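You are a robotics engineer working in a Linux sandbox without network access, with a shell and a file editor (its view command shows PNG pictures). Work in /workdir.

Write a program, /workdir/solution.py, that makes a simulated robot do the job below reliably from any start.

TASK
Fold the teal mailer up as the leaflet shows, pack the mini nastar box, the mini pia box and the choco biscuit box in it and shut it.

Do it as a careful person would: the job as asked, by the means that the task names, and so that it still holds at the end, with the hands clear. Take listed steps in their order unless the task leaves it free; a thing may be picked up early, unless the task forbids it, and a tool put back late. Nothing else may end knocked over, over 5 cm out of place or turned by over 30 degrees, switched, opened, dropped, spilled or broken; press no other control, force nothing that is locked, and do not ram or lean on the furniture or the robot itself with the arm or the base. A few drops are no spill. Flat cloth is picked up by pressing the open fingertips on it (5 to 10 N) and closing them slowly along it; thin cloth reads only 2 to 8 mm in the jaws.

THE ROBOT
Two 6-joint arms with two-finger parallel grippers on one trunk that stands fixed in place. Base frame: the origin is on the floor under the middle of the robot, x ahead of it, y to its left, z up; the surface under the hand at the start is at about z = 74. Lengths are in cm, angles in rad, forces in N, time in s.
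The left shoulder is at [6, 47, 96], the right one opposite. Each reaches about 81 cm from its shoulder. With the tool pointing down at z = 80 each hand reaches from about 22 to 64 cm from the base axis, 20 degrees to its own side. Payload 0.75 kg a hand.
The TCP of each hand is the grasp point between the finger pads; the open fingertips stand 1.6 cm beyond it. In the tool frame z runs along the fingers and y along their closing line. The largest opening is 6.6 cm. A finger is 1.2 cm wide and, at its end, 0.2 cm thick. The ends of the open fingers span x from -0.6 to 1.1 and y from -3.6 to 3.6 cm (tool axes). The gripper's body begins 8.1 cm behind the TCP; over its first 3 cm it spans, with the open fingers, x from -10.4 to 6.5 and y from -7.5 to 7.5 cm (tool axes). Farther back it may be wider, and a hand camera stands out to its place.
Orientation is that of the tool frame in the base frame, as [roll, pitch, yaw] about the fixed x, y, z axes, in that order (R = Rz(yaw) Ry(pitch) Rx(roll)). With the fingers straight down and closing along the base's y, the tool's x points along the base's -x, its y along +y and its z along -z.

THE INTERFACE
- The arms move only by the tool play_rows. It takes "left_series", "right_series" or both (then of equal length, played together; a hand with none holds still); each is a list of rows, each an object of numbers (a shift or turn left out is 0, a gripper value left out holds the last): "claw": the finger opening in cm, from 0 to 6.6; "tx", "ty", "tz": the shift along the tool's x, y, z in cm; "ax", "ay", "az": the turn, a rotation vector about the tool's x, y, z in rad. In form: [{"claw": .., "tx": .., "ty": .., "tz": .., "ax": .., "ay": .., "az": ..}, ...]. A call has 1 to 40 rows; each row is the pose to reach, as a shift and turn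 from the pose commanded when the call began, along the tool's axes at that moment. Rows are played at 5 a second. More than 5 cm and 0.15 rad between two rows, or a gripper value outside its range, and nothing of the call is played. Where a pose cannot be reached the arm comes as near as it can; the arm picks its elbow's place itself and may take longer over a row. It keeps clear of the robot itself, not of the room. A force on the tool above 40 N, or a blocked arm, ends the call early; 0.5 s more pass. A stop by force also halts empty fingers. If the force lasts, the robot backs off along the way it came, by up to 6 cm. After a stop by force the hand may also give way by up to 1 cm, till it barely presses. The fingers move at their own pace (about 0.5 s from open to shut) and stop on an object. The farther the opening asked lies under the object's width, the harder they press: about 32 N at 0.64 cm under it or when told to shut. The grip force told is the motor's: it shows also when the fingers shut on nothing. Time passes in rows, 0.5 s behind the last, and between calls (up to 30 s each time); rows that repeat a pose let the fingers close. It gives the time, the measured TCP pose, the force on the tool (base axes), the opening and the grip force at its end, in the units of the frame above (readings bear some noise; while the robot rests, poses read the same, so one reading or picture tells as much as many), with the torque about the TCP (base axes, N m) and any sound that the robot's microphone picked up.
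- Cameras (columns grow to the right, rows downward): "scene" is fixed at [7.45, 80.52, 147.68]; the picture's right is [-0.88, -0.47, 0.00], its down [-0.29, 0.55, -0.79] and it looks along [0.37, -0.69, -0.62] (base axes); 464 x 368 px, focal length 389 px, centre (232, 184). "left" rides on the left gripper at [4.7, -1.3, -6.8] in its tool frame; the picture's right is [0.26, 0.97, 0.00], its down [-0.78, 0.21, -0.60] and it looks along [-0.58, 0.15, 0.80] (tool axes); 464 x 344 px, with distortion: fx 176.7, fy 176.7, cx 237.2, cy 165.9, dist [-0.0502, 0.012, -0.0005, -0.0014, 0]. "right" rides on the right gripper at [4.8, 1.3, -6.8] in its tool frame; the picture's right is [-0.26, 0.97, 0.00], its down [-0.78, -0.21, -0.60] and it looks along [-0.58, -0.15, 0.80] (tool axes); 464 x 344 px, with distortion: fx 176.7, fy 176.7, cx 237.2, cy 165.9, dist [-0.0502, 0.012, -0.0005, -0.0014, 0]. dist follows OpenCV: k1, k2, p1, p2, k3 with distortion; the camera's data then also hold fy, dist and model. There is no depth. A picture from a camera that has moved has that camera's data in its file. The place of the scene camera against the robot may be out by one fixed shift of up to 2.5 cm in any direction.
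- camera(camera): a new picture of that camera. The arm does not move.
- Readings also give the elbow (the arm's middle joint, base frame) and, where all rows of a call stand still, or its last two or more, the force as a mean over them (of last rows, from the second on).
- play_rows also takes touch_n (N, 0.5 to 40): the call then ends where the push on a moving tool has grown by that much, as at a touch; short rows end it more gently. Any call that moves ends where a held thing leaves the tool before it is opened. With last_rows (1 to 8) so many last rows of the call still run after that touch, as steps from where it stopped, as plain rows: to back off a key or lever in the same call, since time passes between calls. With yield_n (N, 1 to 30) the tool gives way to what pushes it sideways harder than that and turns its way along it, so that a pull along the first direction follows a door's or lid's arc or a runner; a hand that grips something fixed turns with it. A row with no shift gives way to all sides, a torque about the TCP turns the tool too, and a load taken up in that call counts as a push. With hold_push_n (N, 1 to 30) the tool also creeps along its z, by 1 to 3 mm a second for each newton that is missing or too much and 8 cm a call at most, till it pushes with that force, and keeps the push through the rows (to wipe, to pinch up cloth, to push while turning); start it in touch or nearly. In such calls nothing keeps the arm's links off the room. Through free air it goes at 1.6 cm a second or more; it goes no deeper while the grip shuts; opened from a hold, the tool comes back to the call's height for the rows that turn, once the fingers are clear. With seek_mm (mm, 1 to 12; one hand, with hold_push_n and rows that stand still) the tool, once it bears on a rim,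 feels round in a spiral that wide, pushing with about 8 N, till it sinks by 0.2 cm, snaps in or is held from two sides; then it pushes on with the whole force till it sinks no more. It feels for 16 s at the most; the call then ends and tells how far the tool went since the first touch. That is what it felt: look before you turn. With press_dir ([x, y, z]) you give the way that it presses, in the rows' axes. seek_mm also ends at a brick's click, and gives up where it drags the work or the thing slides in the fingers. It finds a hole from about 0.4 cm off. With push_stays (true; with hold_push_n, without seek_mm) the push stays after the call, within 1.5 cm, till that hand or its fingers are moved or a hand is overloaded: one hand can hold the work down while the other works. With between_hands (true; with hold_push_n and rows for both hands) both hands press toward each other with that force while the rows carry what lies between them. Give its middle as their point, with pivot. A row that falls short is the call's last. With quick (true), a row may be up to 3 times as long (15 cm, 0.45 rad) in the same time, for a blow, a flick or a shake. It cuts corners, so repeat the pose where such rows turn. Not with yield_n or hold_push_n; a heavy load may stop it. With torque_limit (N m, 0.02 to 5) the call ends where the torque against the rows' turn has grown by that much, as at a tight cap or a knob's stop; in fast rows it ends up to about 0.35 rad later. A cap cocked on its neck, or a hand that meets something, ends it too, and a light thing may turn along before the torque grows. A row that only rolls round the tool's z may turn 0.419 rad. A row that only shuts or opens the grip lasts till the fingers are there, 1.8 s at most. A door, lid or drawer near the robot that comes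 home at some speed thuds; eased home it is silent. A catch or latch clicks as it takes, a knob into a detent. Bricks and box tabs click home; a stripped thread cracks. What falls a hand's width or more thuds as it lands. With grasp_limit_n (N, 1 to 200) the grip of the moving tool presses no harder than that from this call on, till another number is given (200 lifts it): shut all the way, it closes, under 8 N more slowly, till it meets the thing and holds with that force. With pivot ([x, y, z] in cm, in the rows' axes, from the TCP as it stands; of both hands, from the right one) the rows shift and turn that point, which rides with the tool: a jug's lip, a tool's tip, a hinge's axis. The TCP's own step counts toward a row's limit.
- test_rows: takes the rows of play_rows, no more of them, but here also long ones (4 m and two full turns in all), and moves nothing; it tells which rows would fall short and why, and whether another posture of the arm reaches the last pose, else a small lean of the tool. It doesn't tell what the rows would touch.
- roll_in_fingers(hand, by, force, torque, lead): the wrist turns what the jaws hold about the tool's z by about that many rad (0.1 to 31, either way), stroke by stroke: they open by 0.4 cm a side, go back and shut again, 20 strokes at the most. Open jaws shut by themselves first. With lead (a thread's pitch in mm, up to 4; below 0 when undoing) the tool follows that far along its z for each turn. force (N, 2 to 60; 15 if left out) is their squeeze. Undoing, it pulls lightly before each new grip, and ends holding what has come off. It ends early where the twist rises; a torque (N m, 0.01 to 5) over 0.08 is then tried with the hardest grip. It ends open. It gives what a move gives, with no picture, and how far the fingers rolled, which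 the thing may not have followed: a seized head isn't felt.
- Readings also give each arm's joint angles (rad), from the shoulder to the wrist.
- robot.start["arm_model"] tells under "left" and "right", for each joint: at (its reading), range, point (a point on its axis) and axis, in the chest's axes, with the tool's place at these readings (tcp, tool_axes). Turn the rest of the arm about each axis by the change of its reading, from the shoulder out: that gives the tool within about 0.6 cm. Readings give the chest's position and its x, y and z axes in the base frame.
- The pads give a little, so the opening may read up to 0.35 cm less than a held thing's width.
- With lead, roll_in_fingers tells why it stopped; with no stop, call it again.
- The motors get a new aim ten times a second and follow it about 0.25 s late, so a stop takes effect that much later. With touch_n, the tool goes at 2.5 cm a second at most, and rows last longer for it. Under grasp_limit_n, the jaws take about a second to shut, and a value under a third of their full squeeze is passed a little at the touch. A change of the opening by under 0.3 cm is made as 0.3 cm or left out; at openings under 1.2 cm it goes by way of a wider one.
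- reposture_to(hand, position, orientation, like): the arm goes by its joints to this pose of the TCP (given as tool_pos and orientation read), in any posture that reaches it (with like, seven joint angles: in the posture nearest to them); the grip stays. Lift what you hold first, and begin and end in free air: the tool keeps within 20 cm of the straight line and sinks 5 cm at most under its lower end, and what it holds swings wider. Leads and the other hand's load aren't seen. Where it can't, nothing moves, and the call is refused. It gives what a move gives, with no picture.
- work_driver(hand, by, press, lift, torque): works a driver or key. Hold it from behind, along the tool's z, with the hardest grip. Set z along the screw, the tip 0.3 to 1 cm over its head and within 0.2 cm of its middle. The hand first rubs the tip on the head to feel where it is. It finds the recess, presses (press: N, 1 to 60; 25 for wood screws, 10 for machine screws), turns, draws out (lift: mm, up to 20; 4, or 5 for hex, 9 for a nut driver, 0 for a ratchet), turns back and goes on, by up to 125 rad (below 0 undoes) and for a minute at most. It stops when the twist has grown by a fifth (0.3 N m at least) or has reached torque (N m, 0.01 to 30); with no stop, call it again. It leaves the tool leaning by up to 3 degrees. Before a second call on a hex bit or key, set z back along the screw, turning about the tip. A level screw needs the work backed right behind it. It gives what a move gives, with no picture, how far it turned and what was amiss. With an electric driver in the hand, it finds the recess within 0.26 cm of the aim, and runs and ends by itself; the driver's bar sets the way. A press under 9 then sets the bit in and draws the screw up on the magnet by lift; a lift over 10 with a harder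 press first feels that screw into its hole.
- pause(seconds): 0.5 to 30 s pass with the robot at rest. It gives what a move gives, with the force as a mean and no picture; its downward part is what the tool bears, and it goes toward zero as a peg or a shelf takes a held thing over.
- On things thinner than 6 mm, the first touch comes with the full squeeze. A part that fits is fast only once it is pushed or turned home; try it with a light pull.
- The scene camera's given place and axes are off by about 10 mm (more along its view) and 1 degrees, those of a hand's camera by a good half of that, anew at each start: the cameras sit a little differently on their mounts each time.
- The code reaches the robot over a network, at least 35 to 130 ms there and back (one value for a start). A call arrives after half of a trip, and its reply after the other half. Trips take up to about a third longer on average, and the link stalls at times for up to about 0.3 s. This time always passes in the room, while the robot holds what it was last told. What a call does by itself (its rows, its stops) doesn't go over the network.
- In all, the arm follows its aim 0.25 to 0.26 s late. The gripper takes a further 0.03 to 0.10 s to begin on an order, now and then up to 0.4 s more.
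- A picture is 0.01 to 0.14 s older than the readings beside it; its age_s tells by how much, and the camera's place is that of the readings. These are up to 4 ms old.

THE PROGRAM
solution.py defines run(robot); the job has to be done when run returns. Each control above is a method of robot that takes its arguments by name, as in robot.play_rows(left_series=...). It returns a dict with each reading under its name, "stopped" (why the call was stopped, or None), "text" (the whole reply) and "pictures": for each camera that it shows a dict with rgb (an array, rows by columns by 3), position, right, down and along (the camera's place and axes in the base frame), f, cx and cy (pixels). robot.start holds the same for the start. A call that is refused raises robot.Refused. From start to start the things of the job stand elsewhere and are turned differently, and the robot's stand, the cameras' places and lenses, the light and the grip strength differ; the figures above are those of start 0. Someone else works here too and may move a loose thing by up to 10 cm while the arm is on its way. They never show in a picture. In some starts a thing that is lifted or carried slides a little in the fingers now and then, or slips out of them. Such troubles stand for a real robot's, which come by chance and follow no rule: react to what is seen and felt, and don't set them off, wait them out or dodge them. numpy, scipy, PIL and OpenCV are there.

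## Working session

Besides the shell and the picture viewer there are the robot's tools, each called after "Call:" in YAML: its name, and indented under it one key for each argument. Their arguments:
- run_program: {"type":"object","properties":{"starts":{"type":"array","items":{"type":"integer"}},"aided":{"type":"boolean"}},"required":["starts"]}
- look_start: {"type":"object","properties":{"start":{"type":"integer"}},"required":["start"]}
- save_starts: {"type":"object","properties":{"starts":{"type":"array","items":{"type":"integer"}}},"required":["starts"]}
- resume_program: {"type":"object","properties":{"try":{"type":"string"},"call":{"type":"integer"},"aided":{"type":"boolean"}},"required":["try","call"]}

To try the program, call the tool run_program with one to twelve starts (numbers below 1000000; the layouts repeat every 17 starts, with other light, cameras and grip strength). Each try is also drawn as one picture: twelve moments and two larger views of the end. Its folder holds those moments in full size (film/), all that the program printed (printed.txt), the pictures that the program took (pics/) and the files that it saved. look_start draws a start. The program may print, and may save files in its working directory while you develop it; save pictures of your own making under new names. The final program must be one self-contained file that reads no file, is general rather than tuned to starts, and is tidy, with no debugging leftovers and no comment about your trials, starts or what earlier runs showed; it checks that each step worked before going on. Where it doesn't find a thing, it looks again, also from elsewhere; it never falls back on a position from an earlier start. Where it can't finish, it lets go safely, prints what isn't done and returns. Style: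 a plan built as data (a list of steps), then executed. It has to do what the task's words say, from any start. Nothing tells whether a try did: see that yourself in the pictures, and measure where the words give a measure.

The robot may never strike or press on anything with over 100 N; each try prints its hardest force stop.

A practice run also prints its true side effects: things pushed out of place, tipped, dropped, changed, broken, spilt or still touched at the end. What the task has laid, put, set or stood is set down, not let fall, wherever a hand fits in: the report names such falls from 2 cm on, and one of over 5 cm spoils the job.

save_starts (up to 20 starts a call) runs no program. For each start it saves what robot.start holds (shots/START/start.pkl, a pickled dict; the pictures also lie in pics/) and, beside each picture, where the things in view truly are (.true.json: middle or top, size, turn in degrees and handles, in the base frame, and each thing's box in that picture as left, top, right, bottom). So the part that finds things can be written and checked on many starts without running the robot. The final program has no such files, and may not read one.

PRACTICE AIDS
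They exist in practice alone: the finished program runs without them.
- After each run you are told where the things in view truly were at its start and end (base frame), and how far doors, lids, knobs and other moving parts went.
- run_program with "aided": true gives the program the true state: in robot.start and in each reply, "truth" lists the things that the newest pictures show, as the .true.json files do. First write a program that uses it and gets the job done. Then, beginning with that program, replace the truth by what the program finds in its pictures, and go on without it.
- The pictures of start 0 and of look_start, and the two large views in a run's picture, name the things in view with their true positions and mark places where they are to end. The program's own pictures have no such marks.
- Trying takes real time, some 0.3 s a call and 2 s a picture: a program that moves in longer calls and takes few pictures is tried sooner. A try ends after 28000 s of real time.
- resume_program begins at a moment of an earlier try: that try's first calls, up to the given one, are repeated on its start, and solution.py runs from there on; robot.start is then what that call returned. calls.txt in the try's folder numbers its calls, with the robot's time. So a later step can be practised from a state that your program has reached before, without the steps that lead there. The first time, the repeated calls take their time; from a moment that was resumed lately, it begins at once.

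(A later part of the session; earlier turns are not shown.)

```bash
cd /workdir; ls; wc -l src/*.py dev/*.py; cat src/core.py
```

```text
dev
geo.py
leaf.png
m.png
pics
r.png
rect.py
runs
shots
solution.py
src
start0
   228 src/core.py
   263 src/fold.py
   101 src/model.py
   155 src/vision.py
    20 dev/a1.py
    40 dev/a2.py
    19 dev/a3.py
    15 dev/a4.py
    39 dev/a5.py
    17 dev/a6.py
    18 dev/a7.py
    21 dev/b1.py
    40 dev/b2.py
    95 dev/dev.py
    15 dev/dry.py
    15 dev/e1.py
    23 dev/e2.py
    11 dev/e3.py
    31 dev/e4.py
    27 dev/e5.py
    32 dev/e6.py
    17 dev/e7.py
    65 dev/lib0.py
   113 dev/lib1.py
   130 dev/lib2.py
     9 dev/mont.py
    28 dev/opt.py
    17 dev/ortho.py
    78 dev/proto.py
     4 dev/q.py
    60 dev/shape.py
    27 dev/v.py
    64 dev/vis0.py
  1837 total
import re

import numpy as np
import cv2
from scipy.ndimage import map_coordinates
from scipy.optimize import least_squares
from scipy.spatial.transform import Rotation

HANDS = ('left', 'right')
SIDE = {'left': -1, 'right': 1}
OTHER = {'left': 'right', 'right': 'left'}
UP = np.array([0, 0, 1.0])
OPEN = 6.6
TIP = np.array([0.42, 0, 1.72])                      # middle of the fingertips, tool frame
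JOINTS = [0, 1, 3, 4, 5, 6]
STIFFNESS = np.array([75, 250, 227, 78, 100, 10.4])  # N m / rad
LAG = np.array([4.5, 11, 8, 3, 3.5, 7]) * 1e-3       # rad by which friction holds a joint back


class Trouble(Exception):
    """A step did not work out."""


def sind(a):
    return np.sin(np.radians(a))


def cosd(a):
    return np.cos(np.radians(a))


def unit(v):
    v = np.asarray(v, float)
    return v / np.linalg.norm(v)


def rot(v):
    return cv2.Rodrigues(np.asarray(v, float))[0]


def rotvec(R):
    return Rotation.from_matrix(R).as_rotvec()


def wrap(a, period=360):
    return (a + period / 2) % period - period / 2


def span(a, b, step):
    """Values from a (left out) to b in even steps."""
    return np.linspace(a, b, int(np.ceil(abs(b - a) / step)) + 1)[1:]


class Aim:
    """Where the middle of the fingertips is to be, how the tool lies, its opening and the force it exerts."""

    def __init__(self, p, R, claw, push=(0, 0, 0)):
        self.p, self.R, self.claw, self.push = np.array(p, float), R, claw, np.array(push, float)

    def but(self, shift=0.0, back=0.0, claw=None, push=None):
        return Aim(self.p + shift - back * self.R[:, 2], self.R, self.claw if claw is None else claw,
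                   self.push if push is None else push)

    def towards(self, other, f):
        return Aim(self.p + f * (other.p - self.p), self.R @ rot(f * rotvec(self.R.T @ other.R)),
                   self.claw + f * (other.claw - self.claw), self.push + f * (other.push - self.push))


class Arm:
    """Kinematics of one arm, with the offsets between its read and its true joint angles."""

    def __init__(self, model, chest):
        self.at = np.array(model['at'])[JOINTS]
        self.low, self.high = np.array(model['range'])[JOINTS].T + [[0.03], [-0.03]]
        self.points = np.array(model['point'])[JOINTS] + chest
        self.axes = [unit(model['axis'][j]) for j in JOINTS]
        self.tcp = np.array(model['tcp']) + chest
        self.tool = Rotation.from_matrix(np.array(model['tool_axes']).T).as_matrix()
        self.offsets = np.zeros(6)
        self.lag = np.zeros(6)
        self.q = self.q_aim = self.q_sent = self.aim = self.width = None

    def chain(self, q):
        R, t, axes, points = np.eye(3), np.zeros(3), [], []
        for axis, point, angle in zip(self.axes, self.points, q - self.at):
            axes.append(R @ axis)
            points.append(R @ point + t)
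            turn = rot(axis * angle)
            t, R = t + R @ (point - turn @ point), R @ turn
        return R @ self.tcp + t, R @ self.tool, np.array(axes), np.array(points)

    def tip(self, q):
        p, R, axes, points = self.chain(q + self.offsets)
        return p + R @ TIP, R, axes, points

    def solve(self, aim, q):
        """Joint angles near q that reach the aim, or None."""
        for _ in range(60):
            p, R, axes, points = self.tip(q)
            error = np.r_[aim.p - p, 20 * rotvec(aim.R @ R.T)]
            if np.abs(error).max() < 0.004:
                return q
            J = np.vstack([np.cross(axes, p - points).T, 20 * axes.T])
            step = np.linalg.solve(J.T @ J + 0.05 * np.eye(6), J.T @ error)
            q = np.clip(q + step / max(1, np.abs(step).max() / 0.3), self.low, self.high)
        return None

    def posture(self, aim):
        """Joint angles for the aim with the elbow up and the wrist bent down, or None."""
        x, y, _ = aim.p - 21.7 * aim.R[:, 2] - self.points[1]
        for roll in (0, -1.6, 1.6, -2.8, 2.8):
            q = self.solve(aim, np.array([np.arctan2(y, x) * self.axes[0][2], 0.4, 1.3, 0, 1.2, roll]))
            if q is not None and q[4] > 0.15 and q[2] > 0.3 and abs(q[3]) < 2.75:
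                return q
        return None

    def command(self, q, push):
        """Joint angles to send so that the soft joints come to q and exert the push."""
        self.lag = np.clip(self.lag + 3 * (q - self.q_aim), -LAG, LAG)
        self.q_aim = q
        p, _, axes, points = self.tip(q)
        return q + self.lag + np.cross(axes, p - points) @ push / 100 / STIFFNESS

    def settle(self):
        """Take the measured pose as the commanded one."""
        self.q_aim = self.q_sent = self.q
        self.lag = np.zeros(6)
        self.aim = Aim(*self.tip(self.q)[:2], self.aim.claw if self.aim else self.width)


class Rig:
    """Moves the two arms."""

    def __init__(self, robot):
        self.robot = robot
        self.loaded = False
        start = robot.start
        start = dev.start(robot)  #DEV
        self.arms = {h: Arm(start['arm_model'][h], start['chest position']) for h in HANDS}
        self.note(start)
        for arm in self.arms.values():
            arm.settle()

    def note(self, reply):
        self.reply = reply
        for hand, arm in self.arms.items():
            arm.q = np.array(reply[hand + '_joint angles'])[JOINTS]
            arm.width = reply[hand + '_gripper_width']

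    def play(self, hand, track, **options):
        """Play a list of (joint angles, aim). Returns False if a load was lost on the way."""
        arm, other = self.arms[hand], self.arms[OTHER[hand]]
        dev.check(self, hand, track)  #DEV
        rows = [(q, arm.command(q, aim.push), aim) for q, aim in track]
        while rows:
            series, used = [], []
            p0, R0 = arm.chain(arm.q_sent)[:2]
            for index, (q, sent, aim) in enumerate(rows):
                (p1, R1), (p2, R2) = arm.chain(arm.q_sent)[:2], arm.chain(sent)[:2]
                parts = int(max(np.linalg.norm(p2 - p1) / 4.4, np.linalg.norm(rotvec(R1.T @ R2)) / 0.135)) + 1
                if len(series) + parts > 40:
                    break
                for k in range(1, parts + 1):
                    p, R = arm.chain(arm.q_sent + (sent - arm.q_sent) * k / parts)[:2]
                    values = np.r_[R0.T @ (p - p0), rotvec(R0.T @ R), np.clip(aim.claw, 0, OPEN)]
                    series.append(dict(zip(('tx', 'ty', 'tz', 'ax', 'ay', 'az', 'claw'), map(float, values))))
                    used.append(index + 1)
                arm.q_sent, arm.aim = sent, aim
            dev.before(self)  #DEV
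            self.note(self.robot.play_rows(**{hand + '_series': series}, **options))
            dev.moved(self, hand)  #DEV
            stop = self.reply['stopped']
            if stop:
                if 'held thing left' not in stop or self.loaded:
                    arm.settle()
                    other.settle()
                    if 'held thing left' in stop:
                        return False
                    raise Trouble(f'the {hand} hand was stopped')
                arm.q_sent, other.q_sent = arm.q, other.q
                self.play(OTHER[hand], [(other.q_aim, other.aim)])
                row = re.search(r'row (\d+)', stop)
                used = used[:int(row[1])] if row else used
                rows = rows[used[-1]:] or rows[-1:]
            else:
                rows = rows[used[-1]:]
        return True

    def go(self, hand, *aims, step=1.0, rest=1, **options):
        """Move the fingertips along straight lines through the aims, step cm a row."""
        arm = self.arms[hand]
        track, q, last = [], arm.q_aim, arm.aim
        for aim in aims:
            rows = max(1, np.linalg.norm(aim.p - last.p) / step, np.linalg.norm(aim.push - last.push) / 3,
                       np.linalg.norm(rotvec(last.R.T @ aim.R)) / 0.11)
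            for f in span(0, 1, 1 / rows + 1e-9):
                between = last.towards(aim, f)
                between.angles = getattr(aim, 'angles', None)  #DEV
                q = arm.solve(between, q)
                if q is None:
                    raise Trouble(f'the {hand} hand cannot reach {between.p.round()}')
                track.append((q, between))
            last = aim
        return self.play(hand, track + track[-1:] * rest, **options)

    def swing(self, hand, aim):
        """Move through free air by the joints."""
        arm = self.arms[hand]
        goal = arm.posture(aim)
        if goal is None:
            raise Trouble(f'the {hand} hand cannot reach {aim.p.round()}')
        rows = max(np.abs(goal - arm.q_aim).max() / 0.12, np.linalg.norm(aim.p - arm.aim.p) / 3.5, 1)
        return self.play(hand, [(arm.q_aim + f * (goal - arm.q_aim), aim) for f in span(0, 1, 1 / rows)])

    def trim(self, hand, tolerance=0.15):
        """Shift the command until the soft arm has truly come to its aim."""
        arm = self.arms[hand]
        goal = arm.aim.p
        for _ in range(3):
            error = goal - arm.tip(arm.q)[0]
            if np.linalg.norm(error) < tolerance or not self.go(hand, arm.aim.but(np.clip(0.8 * error, -1, 1))):
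                break

    def grip(self, hand, claw, limit=200, rest=3):
        return self.go(hand, self.arms[hand].aim.but(claw=claw), rest=rest, grasp_limit_n=limit)

    def wait(self, seconds):
        self.note(self.robot.pause(seconds=seconds))
```

```bash
cd /workdir; cat src/model.py src/fold.py
```

```text
# The mailer. Its frame: u along the long side, v toward the lid, w up; fold angles in degrees.
TABLE = 74.0
CARD = 0.3
WALL_V, WALL_H, EAR_U, SIDE_U, LID_V, WING_U, FLAP_V = 4.9, 7.3, 8.48, 8.83, 12.19, 7.68, 21.66
TOP_U, INNER_U, END_U, WING_TIP = 16.12, 16.8, 23.92, (14.0, 17.6)


def mirrored(half):
    return half + [(-u, v) for u, v in half[::-1]]


def panel_table():
    """name: (parent, point on the hinge, hinge axis, outline in the flat blank)"""
    table = {
        'base': (None, None, None, mirrored([(SIDE_U, -4.9), (SIDE_U, 4.9)])),
        'front': ('base', (0, -WALL_V), (-1, 0, 0), mirrored([(8.45, -4.9), (8.45, -12.2)])),
        'back': ('base', (0, WALL_V), (1, 0, 0), mirrored([(8.45, 4.9), (8.45, LID_V)])),
        'lid': ('back', (0, LID_V), (1, 0, 0), mirrored([(7.7, LID_V), (7.7, FLAP_V)])),
        'flap': ('lid', (0, FLAP_V), (1, 0, 0),
                 mirrored([(7.2, FLAP_V), (7.2, 26.3), (6.95, 27.3), (6.2, 28.08), (5.2, 28.35)])),
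    }
    ear = [(8.45, 5.2), (12.5, 5.2), (12.86, 5.6), (12.86, 10.45), (10.3, 11.9), (8.45, 12.0)]
    wing = [(7.7, 12.45), (9.3, 12.8), (10.7, 13.5), (12.3, 14.7), (14.0, 16.5), (14.0, 18.7), (7.7, 21.03)]
    for hand, s in SIDE.items():
        for name, parent, u, outline in (
                ('front ear', 'front', EAR_U, [(u, -v) for u, v in ear]),
                ('back ear', 'back', EAR_U, ear),
                ('wing', 'lid', WING_U, wing),
                ('outer', 'base', SIDE_U, [(SIDE_U, -5), (TOP_U, -5), (TOP_U, 5), (SIDE_U, 5)]),
                ('top', hand + ' outer', TOP_U, [(TOP_U, -4.62), (INNER_U, -4.62), (INNER_U, 4.62), (TOP_U, 4.62)]),
                ('inner', hand + ' top', INNER_U, [(INNER_U, -4.62), (END_U, -4.33), (END_U, 4.33), (INNER_U, 4.62)])):
            table[f'{hand} {name}'] = (parent, (s * u, 0), (0, -s, 0), [(s * a, b) for a, b in outline])
    return table


PANELS = panel_table()


def panel_pose(name, angles):
    """Rotation and shift that take a panel from the flat blank to its folded place."""
    parent, point, axis, _ = PANELS[name]
    if parent is None:
        return np.eye(3), np.zeros(3)
    R, t = panel_pose(parent, angles)
    turn, point = rot(np.radians(angles.get(name, 0)) * np.array(axis)), np.array([*point, CARD / 2])
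    return R @ turn, t + R @ (point - turn @ point)


def folded(name, point, angles):
    R, t = panel_pose(name, angles)
    return np.asarray(point, float) @ R.T + t


def heading(azimuth, elevation):
    return np.array([cosd(elevation) * cosd(azimuth), cosd(elevation) * sind(azimuth), sind(elevation)])


class Mailer:
    """What is known of the mailer: its place and its fold angles."""

    def __init__(self, x, y, yaw):
        self.pose = np.array([x, y, yaw], float)
        self.angles = {name: 0.0 for name in PANELS if name != 'base'}

    @property
    def R(self):
        return rot(UP * np.radians(self.pose[2]))

    def world(self, point):
        return np.asarray(point, float) @ self.R.T + [*self.pose[:2], TABLE]

    def local(self, point):
        return (np.asarray(point, float) - [*self.pose[:2], TABLE]) @ self.R

    def aim(self, tip, wrist, across, claw, lens, push=(0, 0, 0), centred=False):
        """An aim given in the mailer's frame.

        One fingertip (or with centred, the middle of both) is at tip, the wrist lies in the direction wrist,
        the other finger in the direction across, and the hand's camera is on the side lens."""
        z = -unit(wrist)
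        y = unit(np.asarray(across, float) - z * (z @ across))
        middle = np.asarray(tip, float) + (0 if centred else claw / 2 * y)
        y = y * np.sign(np.cross(y, z) @ lens)
        return Aim(self.world(middle), self.R @ np.column_stack([np.cross(y, z), y, z]), claw, self.R @ push)

    def side_aim(self, hand, tip, azimuth, elevation, roll, claw, push=(0, 0, 0), centred=False):
        """An aim for a hand that comes from its own end of the mailer.

        The wrist lies at the elevation, swung toward the lid by the azimuth. Without roll the other finger is
        above the one at tip and the camera faces the front; roll turns the other finger toward the lid."""
        flip = np.array([SIDE[hand], 1, 1])
        above, beside = heading(azimuth + 180, 90 - elevation), heading(azimuth + 90, 0)
        return self.aim(tip, flip * heading(azimuth, elevation), flip * (above * cosd(roll) + beside * sind(roll)),
                        claw, flip * (above * sind(roll) - beside * cosd(roll)), push, centred)


def lookup(table, key):
    """Interpolate in a table of key: values."""
    return [np.interp(key, list(table), column) for column in zip(*table.values())]


FRONT_GRIP = {       # angle of the front wall: the finger's distance from the hinge, lean, opening
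    50: (6.2, 8, 3), 75: (5.1, 8, 3), 90: (4.9, 12, 3), 130: (5.7, 16, 3), 160: (5.7, 18, 3)}
BACK_GRIP = {        # angle of the back wall: the finger's distance from the hinge, azimuth, elevation, roll, opening
    15: (4.9, 0, 37, 0, OPEN), 45: (5.3, 0, 20, -20, OPEN), 65: (5.6, 14, 14, -55, 4.5), 85: (5.7, 24, 12, -80, 2.2)}
TAB_GRIP = {         # side of the camera; angle of the tab: the finger's v, azimuth, elevation
    'back ear': (-1, {70: (6.5, -8, 36), 125: (7.95, -14, 25)}),
    'front ear': (1, {0: (-8.0, 0, 55)}),
    'wing': (1, {0: (17.2, 0, 12)})}
KEEP = 0.59          # part of a fold that stays after it was held for some seconds
SPRING = 0.25        # N cm by which a wall's crease resists, for each degree of the fold


def tag(aim, angles):  #DEV
    aim.angles = angles  #DEV
    return aim  #DEV


class Folding:
    """The moves that fold the mailer."""

    def reach(self, hand, aim, back=0.0, up=5.0):
        """Swing to a place clear of the aim and come to it in a straight line."""
        self.rig.swing(hand, aim.but(UP * up, back))
        self.rig.go(hand, aim, step=1.5)

    def leave(self, hand, back=0.0, up=5.0, out=0.0):
        aim = self.rig.arms[hand].aim.but(push=(0, 0, 0))
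        self.rig.go(hand, aim, aim.but(UP * up + self.box.R @ [SIDE[hand] * out, 0, 0], back), step=2, rest=0)

    def hold(self, hand, u, v, azimuth=0, force=22, elevation=57, roll=90, claw=OPEN, against=(0, 0)):
        """Press the blank on the table with the fingertips, leaning against the push that is to come."""
        aim = self.box.side_aim(hand, (u, v, CARD + 0.5 * cosd(elevation)), azimuth, elevation, roll, claw, centred=True)
        self.reach(hand, aim.but(UP), up=8)
        self.rig.go(hand, aim, aim.but(push=-UP * force), aim.but(push=self.box.R @ [*against, -force]), step=0.4, rest=2)

    def pinch_front(self, hand, force=16):
        """Hold the box down by its upright front wall."""
        point = folded('front', (SIDE[hand] * 3.5, -9.9, CARD / 2), self.box.angles)
        aim = self.box.side_aim(hand, point, 0, 55, 90, 4, centred=True)
        self.reach(hand, aim, up=6)
        self.rig.grip(hand, 0)
        self.rig.go(hand, aim.but(claw=0, push=-UP * force))

    def let_go(self, hand):
        self.rig.go(hand, self.rig.arms[hand].aim.but(push=(0, 0, 0)))
        self.rig.grip(hand, 4, rest=1)
        self.leave(hand, up=6)

    def pry(self, hand, panel, edge, outward, side, lens, folds, effort):
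        """Raise a flat panel by its cut edge.

        One corner of a fingertip presses on the edge and lifts it a little by friction. The finger then rolls
        toward side, so that its other corner gets under the card, and carries the panel up."""
        box, rig = self.box, self.rig
        edge, outward, side = np.array([*edge, 0.05]), np.array([*outward, 0]), np.array([*side, 0])
        top = sum(folds.values())

        def at(corner, roll=0, twist=10, depth=0.0, push=(0, 0, 0)):
            up, along = UP * cosd(roll) + side * sind(roll), side * cosd(roll) - UP * sind(roll)
            wrist, inward = outward * cosd(83) + up * sind(83), up * cosd(83) - outward * sind(83)
            tip = corner + 0.5 * (along * cosd(twist) - inward * sind(twist)) - depth * unit(up + 0.27 * outward)
            return box.aim(tip, wrist, inward * cosd(twist) + along * sind(twist), OPEN, lens * side, push)

        def on(angle, roll=26, twist=-10):
            angles = {name: fold * angle / top for name, fold in folds.items()}
            press, lift, depth = lookup({0: (9, 0, 0), 14: (9, 0.45, 0), 25: (5, 0.6, 0.3), 45: (0, 1, 0.8)}, angle)
            normal = panel_pose(panel, angles)[0][:, 2]
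            return tag(at(folded(panel, edge, angles), roll, twist, depth, effort * lift * normal - press * outward), angles)

        hook = np.degrees(0.9 / (edge - [*PANELS[panel][1], 0]).dot(outward))
        self.reach(hand, at(edge + outward + 1.15 * UP))
        rig.go(hand, at(edge + 0.6 * outward, push=-2 * UP), at(edge, push=-9 * outward - 2 * UP), step=0.3)
        rig.go(hand, on(hook, 0, 10), on(hook, twist=10), on(hook), *map(on, span(hook, top, 6)), step=0.6)
        rig.wait(5)
        self.peek(hand, 'pried')
        box.angles.update({name: KEEP * fold for name, fold in folds.items()})
        free = [on(angle).but(box.R @ outward, push=(0, 0, 0)) for angle in span(top, KEEP * top - 8, 12)]
        rig.go(hand, *free, step=1.5)
        self.leave(hand, up=5)
        self.peek(hand, 'free')

    def swing_front(self, hand, top):
        """Bring one finger behind the raised edge of the front wall and swing the wall in."""
        box, rig, s = self.box, self.rig, SIDE[hand]
        start = box.angles['front']

        def on(angle, gap=0.0, load=1.0):
            radius, lean, claw = lookup(FRONT_GRIP, angle)
            R = panel_pose('front', {'front': angle})[0]
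            gap += 0.1 + 1.2 * max(0, sind(75 - angle))
            tip = folded('front', (s * 3, -WALL_V - radius, -gap), {'front': angle})
            tip[2] = max(tip[2], 0.5)
            push = R[:, 2] * load * SPRING * max(0, min(angle, 2.4 * (angle - start))) / radius
            wrist = np.array([s * 0.12, -sind(lean), cosd(lean)])
            push[2] = min(push[2], 0)
            return tag(box.aim(tip, wrist, (0, 1, 0), claw, (s, 0, 0), push), {'front': max(angle, box.angles['front'])})

        first = on(start, 0.5)
        self.reach(hand, first.but(box.R @ [0, -1.8, 0]), up=5)
        self.peek(hand, 'under')
        rig.go(hand, first, *map(on, span(start, top, 8)))
        rig.trim(hand)
        rig.wait(6)
        self.peek(hand, 'up')
        box.angles['front'] = top * KEEP
        if top > 120:
            box.angles.update({h + ' front ear': -18 for h in HANDS})
        rig.go(hand, *[on(a, load=0) for a in span(top, top * KEEP - 18, 10)], step=1.5)
        self.leave(hand, up=5)
        self.peek(hand, 'free')

    def raise_back(self, hand, top):
        """Bring one finger under the raised ear and on under the back wall, and swing the wall up."""
        box, rig, s = self.box, self.rig, SIDE[hand]

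        def on(angle, load=1.0):
            radius, *grip = lookup(BACK_GRIP, angle)
            R = panel_pose('back', {'back': angle})[0]
            tip = folded('back', (s * 7.2, WALL_V + radius, -0.1 - 0.6 * max(0, cosd(1.2 * angle))), {'back': angle})
            push = load * SPRING * angle / radius * (R[:, 2] - np.interp(angle, [50, 70], [0, 0.7]) * R[:, 1])
            return tag(box.side_aim(hand, tip, *grip, push), {'back': max(angle, box.angles['back'])})

        def at(u, w):
            return box.side_aim(hand, (s * u, 9.6, w), *BACK_GRIP[15][1:])

        self.reach(hand, at(14.2, 1.5))
        rig.go(hand, at(13.8, 0.7), at(10.3, 0.7), at(8.8, 1.1), on(15), step=0.6)
        self.peek(hand, 'under')
        rig.go(hand, *map(on, span(15, top, 6)))
        rig.wait(4)
        self.peek(hand, 'up')
        box.angles['back'] = top * KEEP
        end = on(top * KEEP - 8, load=0).but(claw=4.5)
        rig.go(hand, *[on(a, load=0) for a in span(top, top * KEEP, 10)], end, step=1.5)
        self.leave(hand, back=8, up=0)
        self.peek(hand, 'free')

    def pinched(self, hand, panel, point, rise, angles, claw=0.0, push=(0, 0, 0)):
        """The aim that has the point of a panel between the fingertips, the wrist in the panel's plane."""
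        angles = {**self.box.angles, **angles}
        u, along, normal = panel_pose(panel, angles)[0].T
        wrist = SIDE[hand] * u * cosd(rise) + along * sind(rise)
        middle = folded(panel, (SIDE[hand] * point[0], point[1], CARD / 2), angles)
        return tag(self.box.aim(middle, wrist, normal, claw, -along, push, centred=True), angles)

    def crease_back(self, hand, top, lid):
        """Take the lid by its edge, bend it back and with it fold the back wall far over."""
        box, rig = self.box, self.rig
        start, first = box.angles['back'], box.angles['lid']

        def on(wall, bend, claw=0.0, load=0.0):
            moment = SPRING * (min(wall, 2.4 * (wall - start)) + min(-bend, 2.4 * (first - bend)))
            push = panel_pose('back', {'back': wall})[0][:, 2] * moment / WALL_H
            push[2] = min(push[2], -3)
            return self.pinched(hand, 'lid', (6.5, LID_V + 3), 15, {'back': wall, 'lid': bend}, claw, load * push)

        self.reach(hand, on(start, first, 5), back=10, up=0)
        rig.grip(hand, 0)
        self.peek(hand, 'held')
        rig.go(hand, *[on(a, np.interp(a, [start, start + 55], [first, lid]), load=1) for a in span(start, top, 6)])
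        rig.trim(hand)
        rig.wait(6)
        self.peek(hand, 'over')
        box.angles.update({'back': top * KEEP, 'lid': lid * KEEP + 3, 'left back ear': -18, 'right back ear': -18})
        rig.go(hand, *[on(top + f * (box.angles['back'] - top), lid + f * (box.angles['lid'] - lid)) for f in span(0, 1, 0.1)])
        rig.grip(hand, 4, rest=1)
        self.leave(hand, back=10, up=0)
        self.peek(hand, 'free')

    def crease_tab(self, hand, kind, top):
        """Fold an ear or a wing in and squeeze it toward the panel it hangs on, the other finger behind that."""
        box, rig, s, panel = self.box, self.rig, SIDE[hand], f'{hand} {kind}'
        parent, (hinge, _) = PANELS[panel][:2]
        lens, grips = TAB_GRIP[kind]
        behind = -panel_pose(parent, box.angles)[0][:, 2]

        def on(angle, reach, force=0.0, gap=0.0):
            v, azimuth, elevation = lookup(grips, angle)
            slack = 0.56 * gap + np.interp(angle, [92, 108], [0.8, -0.1])
            angles = {**box.angles, panel: angle}
            tip = folded(panel, (hinge + s * reach, v, -gap), angles)
            claw = (folded(parent, (0, v, 0), angles) - tip) @ behind + slack
            push = force * panel_pose(panel, {**angles, panel: min(angle, 85)})[0][:, 2]
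            return tag(box.aim(tip, heading(azimuth, elevation) * [s, 1, 1], behind, max(claw, 0), UP * lens, push), {panel: max(angle, box.angles[panel])})

        start = min(box.angles[panel], 70)
        first = on(start, 3.0, gap=2.5)
        self.rig.swing(hand, first.but(UP, back=7))
        rig.go(hand, tag(first, None), step=1.5)
        rig.go(hand, *[on(a, 3.5, force=np.clip((a - start) / 6, 0, 4)) for a in span(start, 90, 9)],
               on(110, 3.5, force=4), on(134, 4.4, force=3), on(140, 4.0))
        self.peek(hand, 'in')
        rig.trim(hand, 0.3)
        rig.go(hand, on(top, 3.3), rest=3)
        rig.wait(5)
        self.peek(hand, 'down')
        box.angles[panel] = top * KEEP
        rig.go(hand, *[on(a, 3.3) for a in span(top, top * KEEP - 20, 12)])
        self.leave(hand, back=7, up=1)
        self.peek(hand, 'free')

    def raise_side(self, hand):
        """Slide one finger under the raised end of the side wall and stand the wall up."""
        box, rig, s = self.box, self.rig, SIDE[hand]
        outer = hand + ' outer'

        def at(u, w, roll=0):
            return box.side_aim(hand, (s * u, -3, w), 0, 37, roll, OPEN)

        def on(angle):
            radius, roll = lookup({5: (10.3, 0), 28: (9.8, 0), 36: (7.5, -15), 55: (6.3, -45)}, angle)
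            return tag(at(SIDE_U + radius * cosd(angle) + 0.15, radius * sind(angle), roll), {outer: max(angle - 10, box.angles[outer])})

        self.reach(hand, at(25.5, 1.5))
        rig.go(hand, at(24, 0.8), on(5), step=0.7)
        rig.go(hand, *map(on, span(5, 36, 4)))
        self.peek(hand, 'under')
        rig.go(hand, *map(on, span(36, 90, 8)))
        rig.trim(hand)
        rig.wait(5)
        self.peek(hand, 'up')
        box.angles[outer] = 90 * KEEP
        rig.go(hand, at(19, 4.5, -45), step=1.5)
        self.leave(hand, out=5, up=4)
        self.peek(hand, 'free')

    def roll_side(self, hand):
        """One finger keeps the outer wall up while the other rolls the inner wall over and down."""
        box, rig, s = self.box, self.rig, SIDE[hand]
        v = -0.4

        def on(angle, out=0.0):
            reach, tilt = lookup({72: (5.8, 20), 110: (5.6, 14), 150: (5.6, 3), 165: (5.7, -2), 180: (5.7, 2)}, angle)
            angles = {hand + ' outer': 90, hand + ' top': angle / 2, hand + ' inner': angle / 2}
            inside = folded(hand + ' inner', (s * (INNER_U + reach), v, 0), angles)
            across = np.array([s * cosd(tilt), 0, -sind(tilt)])
            claw = (SIDE_U + 0.15 - s * inside[0]) / cosd(tilt)
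            wrist = np.array([s * sind(tilt), -sind(12), cosd(tilt)])
            return tag(box.aim(inside + [s * out, 0, 0], wrist, across, min(claw, OPEN), (0, -1, 0)), None if out else angles)

        self.reach(hand, on(72, 16), up=3)
        rig.go(hand, on(72, 1), on(72), *map(on, span(72, 165, 8)))
        aim = on(180).but(0.2 * UP, claw=0)
        rig.go(hand, aim, rest=5, grasp_limit_n=200)
        self.peek(hand, 'squeezed')
        rig.go(hand, aim, rest=4, grasp_limit_n=4)
        rig.go(hand, aim.but(-0.5 * UP, push=-12 * UP), rest=6)
        self.peek(hand, 'pressed')
        rig.go(hand, rig.arms[hand].aim.but(push=(0, 0, 0)))
        box.angles.update(on(180).angles)
        rig.grip(hand, OPEN)
        self.leave(hand, up=7)
        self.peek(hand, 'free')

    def seat_side(self, hand):
        """Press on the top of a double wall so that its tab goes right home."""
        aim = self.box.side_aim(hand, (SIDE[hand] * 8.15, -0.5, 7.7), 0, 80, -90, 0, centred=True)
        self.reach(hand, aim.but(UP), up=3)
        self.rig.go(hand, aim, aim.but(push=-14 * UP), aim, step=0.5)
        self.leave(hand, up=4)
        self.peek(hand, 'free')
```

```bash
cd /workdir; cat dev/proto.py dev/dev.py dev/build.sh dev/ev.sh dev/lg.sh dev/cn.sh dev/dr.sh
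```

```text
CAL={'left':[-0.71,-0.42,0.41,1.94,-2.44,-1.59],'right':[0.23,0.34,-0.18,-0.53,-2.94,5.58]}
class Job(Folding):
    def __init__(self,robot):
        dev.JOB=self; self.robot=robot; self.rig=Rig(robot)
        for h,a in self.rig.arms.items(): a.offsets=np.radians(CAL[h]); a.settle()
        self.box=Mailer(35.66,5.76,-81.5); self.failed=False
    def peek(self,cam,tag='',sync=False):
        dev.snap(f'{self.rig.reply["clock"]:04.0f}_{tag}')
        tr=dev.seen(cam,self.robot.camera(camera=cam),tag)
        if dev.DRY: return
        if tag in('free','sync'):
            ta=dev.true_angles(tr); self.failed|=any(abs(v-self.box.angles[k])>22 for k,v in ta.items()); self.box.angles.update(ta)
            if 'teal mailer' in tr: self.box.pose=dev.true_pose(tr)+[.76,-.04,0]
    def park(self,hand):
        s=SIDE[hand]
        self.rig.swing(hand,self.box.aim((s*22,-3,16),heading(0,50)*[s,1,1],(0,1,0),OPEN,(s,0,0),centred=True))
    def drag(self,hand,goal):
        for i in range(3):
            e=np.array(goal)-self.box.pose
            if np.abs(e[:2]).max()<1.2 and abs(e[2])<4: break
            self.hold(hand,SIDE[hand]*3,3,0,10,88); a=self.rig.arms[hand].aim; new=Mailer(*goal); new.pose[2]+=2*np.sign(e[2])
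            to=new.world(self.box.local(a.p)); f=a.push+6*unit(to-a.p)
            self.rig.go(hand,a.but(push=f),Aim(to,new.R@self.box.R.T@a.R,a.claw,f),step=.7)
            self.box.pose=np.array(goal,float); self.leave(hand); self.peek(hand,'sync')
    def shift(self,hand,name,x,y,yaw):
        t=dev.TRUTH[name]; rig=self.rig
        def at(x,y,yaw,claw):
            for k in (0,180):
                g=Mailer(x,y,yaw+k)
                if (g.R[:,0]@(rig.arms[hand].points[1]-[x,y,96]))>0: break
            lean=0 if np.hypot(x-6,y+47*SIDE[hand])<56 else 28
            return g.aim((0,0,.7),heading(0,90-lean),(0,1,0),claw,(1,0,0),centred=True),lean
        a,lean=at(t['centre'][0]+.76,t['centre'][1],t['yaw'],OPEN)
        self.reach(hand,a.but(2.5*UP),up=5); rig.trim(hand); self.peek(hand,'good'); a=rig.arms[hand].aim.but(-2.5*UP)
        rig.go(hand,a,step=.6); rig.grip(hand,0,limit=8,rest=6); dev.log('   grip',rig.arms[hand].width)
        b=Aim((x,y,a.p[2]),rot(UP*np.radians(wrap(yaw-t['yaw'],180)))@a.R,0); a=a.but(claw=0)
        rig.go(hand,a.but(3*UP),b.but(3*UP),b,step=1.5); rig.grip(hand,OPEN); self.leave(hand,up=8); self.peek(hand,'put'); dev.log('   ',dev.TRUTH[name]['centre'],dev.TRUTH[name]['yaw'])
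    def test(self):
        def on(a,u=6.5): return tag(self.box.side_aim(R,folded('lid',(u,LID_V+5,.45),{'back':90,'lid':a-35}),-12,15,-90,0),{'lid':min(a,0)-35})
        self.reach(R,on(18,18),up=1); self.rig.go(R,on(18),on(0))
        for a in (-10,-20,-35,-50): self.rig.go(R,on(a)); self.peek(R,'push')
        self.rig.go(R,on(-25),on(0),on(10),on(10,18)); self.peek(R,'free')
    def show(self): self.peek('scene','sync')
def run(robot):
    job=Job(robot)
    try:
        skip=RESUME is not None
        for name,steps in PLAN:
            if skip and name==RESUME[1]: skip=False; dev.restore(RESUME[0],RESUME[2] if len(RESUME)>2 else name); job.failed=False
            if skip: continue
            dev.checkpoint(name)
            for f,*args in steps: dev.log('-',f,*args); getattr(job,f)(*args)
            if job.failed and not dev.DRY: break
            if name==UNTIL: break
        dev.checkpoint('end')
    except Trouble as e: dev.log('TROUBLE',e)
    finally: dev.save()
L,R='left','right'; TW=12
PLAN=[('goods',[('shift',R,'mini pia box',30,-43,90),('shift',R,'choco biscuit box',54,-36,-160)]),
 ('drag',[('park',R),('drag',L,(37.5,0,-90)),('show',)]),
 ('pry front',[('hold',L,0.5,2.5,14,25,47,90,OPEN,(0,-5)),('pry',R,'front',(2.2,-12.2),(0,-1),(1,0),1,{'front':88},3.8),('leave',L)]),
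 ('crease front',[('hold',L,-3,8.3,5,25,52,90,OPEN,(5,0)),('pry',R,'right back ear',(12.86,8.6),(1,0),(0,-1),1,{'right back ear':48},2.5),('leave',L)]),
 ('raise back',[('hold',L,-4.5,-1.7,0,22,80,180,0),('raise_back',R,82),('leave',L,0,9)]),
 ('crease back',[('hold',L,-14.5,0.8,0,28),('crease_back',R,153,-68),('show',)]),
 ('front',[('park',R),('swing_front',R,151),('park',R),('leave',L),('show',)]),
 ('right ears',[('pinch_front',L),('peek',L,'sync'),('crease_tab',R,'back ear',158),('crease_tab',R,'front ear',158),('let_go',L)]),
 ('left ears',[('park',L),('pinch_front',R),('crease_tab',L,'back ear',158),('crease_tab',L,'front ear',158),('show',)]),
 ('pry left',[('pry',L,'left inner',(-END_U,-2),(-1,0),(0,-1),1,{'left top':14,'left inner':46},2.2)]),
 ('raise left',[('raise_side',L)]),
 ('roll left',[('roll_side',L),('show',)]),
 ('seat left',[('park',L),('let_go',R),('park',R),('seat_side',L),('pinch_front',L),('peek',L,'sync')]),
 ('pry right',[('pry',R,'right inner',(END_U,-2),(1,0),(0,-1),1,{'right top':14,'right inner':46},2.2)]),
 ('raise right',[('raise_side',R)]),
 ('roll right',[('roll_side',R),('show',)]),
 ('test',[('test',)]),
]
"""dev hooks: logging, truth, clearance, checkpoints"""
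import pickle,sys,os,numpy as np,cv2
sys.path.insert(0,'/workdir/dev'); import shape
from scipy.spatial import cKDTree
np.set_printoptions(precision=2,suppress=True,linewidth=200)
DEC=0; M=None; JOB=None; DRY=False; LOGF=None; TRUTH={}; REC=[]; SNAP=[]; QUIET=False; IGNORE=()
def log(*a):
    global LOGF
    if LOGF is None: LOGF=open('log.txt','w')
    print(*a,file=LOGF,flush=True)
def start(robot):
    TRUTH.update({t['name']:t for t in robot.start.get('truth',[])})
    if 'arm_model' in robot.start: return robot.start
    r=dict(robot.pause(seconds=.5)); r['arm_model']=pickle.load(open('/workdir/shots/5/start.pkl','rb'))['arm_model']; return r
def before(rig):
    if DRY: rig.robot.dry(rig)
def loc(p): return JOB.box.local(p) if getattr(JOB,'box',None) else p
def moved(rig,h):
    a=rig.arms[h]; r=rig.reply; R=JOB.box.R if getattr(JOB,'box',None) else np.eye(3)
    f=lambda v:' '.join('%.1f'%x for x in v)
    if not QUIET or r['stopped']: log(f"{r['clock']:.0f} {h[0]} [{f(loc(a.aim.p))}] e",' '.join('%.2f'%x for x in (a.tip(a.q)[0]-a.aim.p)@R),'F',' '.join('%.0f'%x for x in np.array(r.get(h+'_mean force',r[h+'_force']))@R),'w',a.width,'STOP '+str(r['stopped'])[:90] if r['stopped'] else '')
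    extra=[l[:260] for l in r['text'].split('\n') if l.strip() and not l.startswith(('left_','right_','chest','clock','left joints','right joints','stops so'))]
    if extra: log('   ',extra)
def panel_points(box):
    out={}
    for n,(_,_,_,o) in M.PANELS.items():
        if n not in _PP:
            o=np.array(o,np.float32); lo,hi=o.min(0),o.max(0)
            G=np.stack(np.meshgrid(np.arange(lo[0],hi[0]+.01,.4),np.arange(lo[1],hi[1]+.01,.4)),-1).reshape(-1,2)
            G=G[[cv2.pointPolygonTest(o,(float(x),float(y)),False)>=0 for x,y in G]]; _PP[n]=np.c_[G,np.full(len(G),.15)]
        out[n]=box.world(M.folded(n,_PP[n],box.angles))
    return out
_PP={}
NF=2*len(shape.FING)
def check(rig,h,track):
    if not DRY and not os.environ.get('CHECK'): return
    o=rig.arms[M.OTHER[h]]; CO=shape.armcloud(o,o.q_aim,o.aim.claw); a=rig.arms[h]; box=getattr(JOB,'box',None); worst={}
    PP=panel_points(box) if box else {}
    for k in sorted({*range(0,len(track),2),len(track)-1}):
        q,aim=track[k]; C=shape.armcloud(a,q,aim.claw); ang=getattr(aim,'angles',None)
        if ang: 
            keep=dict(box.angles); box.angles.update(ang); PP=panel_points(box); box.angles=keep
        g={'hands':shape.gap(CO,C)-1,'stand':shape.standgap(C)-.5,'table':C[NF:,2].min()-74,'j5':q[4]*3,'j3':q[2]*2,'j6':(3.05-abs(q[5]))*4}
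        T=cKDTree(C[NF:]); Fi=cKDTree(C[:NF][np.tile(shape.FING[:,2]<-3,2)]); TO=cKDTree(CO[np.r_[np.tile(shape.FING[:,2]<-2,2),np.ones(len(CO)-NF,bool)]])
        for n,P in PP.items():
            g['body-'+n]=T.query(P,distance_upper_bound=3)[0].min(); g['fing-'+n]=Fi.query(P,distance_upper_bound=3)[0].min()+.6
            if ang: g['other-'+n]=TO.query(P,distance_upper_bound=3)[0].min()+(.4 if n!='front' else 1)
        for n,v in g.items():
            if v<worst.get(n,(1.0,))[0]: worst[n]=(v,k)
    if worst: log('   CLOSE',h[0],loc(track[-1][1].p).round(1),len(track),' '.join(f'{n}:{v:.1f}@{k}' for n,(v,k) in worst.items()))
def snap(tag=''):
    if not DRY: return
    b=JOB.box; items=[(M.folded(n,np.c_[np.array(o),np.full(len(o),.15)],b.angles),(0,150,150),True) for n,(_,_,_,o) in M.PANELS.items()]
    for h,c in (('left',(200,0,0)),('right',(0,0,200))):
        a=JOB.rig.arms[h]; items.append((b.local(shape.armcloud(a,a.q_aim,a.aim.claw)),c,False))
    cv2.imwrite(f'/tmp/dry/{tag}.png',shape.views(items)[...,::-1])
NAMES={'front':'front wall','back':'back wall','lid':'lid','flap':'tuck flap'}
for _h in ('left','right'):
    NAMES.update({f'{_h} {a}':f'{_h} {b}' for a,b in (('front ear','front ear'),('back ear','back ear'),('wing','lid wing'),('outer','outer wall'),('top','wall top'),('inner','inner wall'))})
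def true_angles(tr): return {n:tr['teal mailer '+t]['now'] for n,t in NAMES.items() if 'teal mailer '+t in tr}
def true_pose(tr):
    if 'teal mailer' not in tr: return None
    t=tr['teal mailer']; p=np.array([*t['centre'][:2],t['yaw']],float); A=[np.array([0,0.])];B=[p[:2]]; ang=true_angles(TRUTH)
    for n,v in NAMES.items():
        if 'teal mailer '+v in tr and (n.endswith('outer') or n in('front','back') or (n.endswith(('top','inner')) and abs(ang.get(n.split()[0]+' outer',9))<1)): A.append(M.PANELS[n][1]);B.append(tr['teal mailer '+v]['pivot'][:2])
    A=np.array(A)@[1,1j];B=np.array(B)@[1,1j]; a=A-A.mean(); z=(B-B.mean())@a.conj()+150*np.exp(1j*np.radians(p[2])); z/=abs(z); c=B.mean()-z*A.mean()
    return np.array([c.real,c.imag,np.degrees(np.angle(z))])
def short(n): return ''.join(w[0] for w in n.split()) if ' ' in n else n
def seen(cam,reply,tag=''):
    tr={t['name']:t for t in reply.get('truth',[])}; TRUTH.update(tr); rig=JOB.rig
    REC.append(dict(cam=cam,pic=reply['pictures'][cam],q={h:a.q for h,a in rig.arms.items()},w={h:a.width for h,a in rig.arms.items()},truth=tr,tag=tag,clock=rig.reply['clock'],box=(JOB.box.pose.copy(),dict(JOB.box.angles)) if getattr(JOB,'box',None) else None))
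    if tr and not DRY:
        t=tr.get('teal mailer')
        log('  see',cam[0],tag,' '.join(f'{short(n)}={v:.{DEC}f}' for n,v in sorted(true_angles(tr).items()) if abs(v)>.9),true_pose(tr).round(1) if t else '','tilt %d'%t['tilt'] if t and t['tilt'] else '')
    return tr
def checkpoint(name):
    st={k:v for k,v in JOB.__dict__.items() if k not in('rig','robot')}
    pickle.dump((pack(st),{h:pack({k:v for k,v in a.__dict__.items()}) for h,a in JOB.rig.arms.items()}),open(f'cp_{name.replace(" ","_")}.pkl','wb'))
    log('==',name,'at',JOB.rig.reply['clock'])
def pack(o):
    if isinstance(o,dict): return {k:pack(v) for k,v in o.items()}
    if isinstance(o,list): return [pack(v) for v in o]
    if hasattr(o,'__dict__') and hasattr(M,type(o).__name__): return ('OBJ',type(o).__name__,pack(o.__dict__))
    return o
def unpack(o):
    if isinstance(o,dict): return {k:unpack(v) for k,v in o.items()}
    if isinstance(o,list): return [unpack(v) for v in o]
    if isinstance(o,tuple) and len(o)==3 and isinstance(o[0],str) and o[0]=='OBJ':
        x=object.__new__(getattr(M,o[1])); x.__dict__.update(unpack(o[2])); return x
    return o
def restore(run,name):
    st,arms=pickle.load(open(f'/workdir/runs/{run}/cp_{name.replace(" ","_")}.pkl','rb'))
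    JOB.__dict__.update(unpack(st))
    for h,a in JOB.rig.arms.items(): a.__dict__.update(unpack(arms[h]))
def save(): pickle.dump(REC,open('rec.pkl','wb'))
#!/bin/bash
# build.sh "<RESUME>" "<UNTIL>"
cd /workdir
{ echo "import sys; sys.path.insert(0,'/workdir/dev'); import dev, types"; cat src/core.py src/model.py src/fold.py dev/proto.py; echo "RESUME=${1:-None}; UNTIL=${2:-None}"; echo "dev.M=types.SimpleNamespace(**globals())"; } > solution.py
#!/bin/bash
# events of the newest run
d=$(ls -d /workdir/runs/* | tail -${2:-1} | head -1); grep -E -v '^[0-9]+ [lr] \[' $d/log.txt | grep -v -E '^- (leave|park|show)' | cut -c1-130 | tail -${1:-80}; grep STOP $d/log.txt | cut -c1-120
#!/bin/bash
cat $(ls -d /workdir/runs/* | tail -1)/log.txt | grep -v 'IK MISS' | sed 's/dq \[[^]]*\]//; s/  */ /g; s/\[ /[/g' | cut -c1-${2:-150} | tail -${1:-50}
#!/bin/bash
# call numbers of the checkpoints of a run
d=$(ls -d /workdir/runs/* | grep "/${1:-}" | tail -1)
python3 - "$d" <<'P'
import sys,re
d=sys.argv[1]; calls=[]
for l in open(d+'/calls.txt'):
    m=re.match(r'\s*(\d+)\D+?([\d.]+) s',l)
    if m: calls.append((int(m[1]),float(m[2]),l))
out=[]
for l in open(d+'/log.txt'):
    if l.startswith('=='):
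        n,t=l[3:].rsplit(' at ',1); c=[k for k,s,_ in calls if abs(s-float(t))<.11]
        if c:
            k=c[0]
            while any(a==k+1 and 'camera' in b for a,_,b in calls): k+=1
            out.append(f'{n}:{k}')
print(d.split('/')[-1],' | '.join(out))
P
#!/bin/bash
cd /workdir; python3 dev/dry.py | sed -E 's/ fing-(left|right) (back|front) ear:[0-9.]+@[0-9]+//' | grep -v -E 'CLOSE . \[[^]]*\] [0-9]+$' | awk '/^- /{h=$0;next}{if(h!=""){print h;h=""};print}' | cut -c1-170
```

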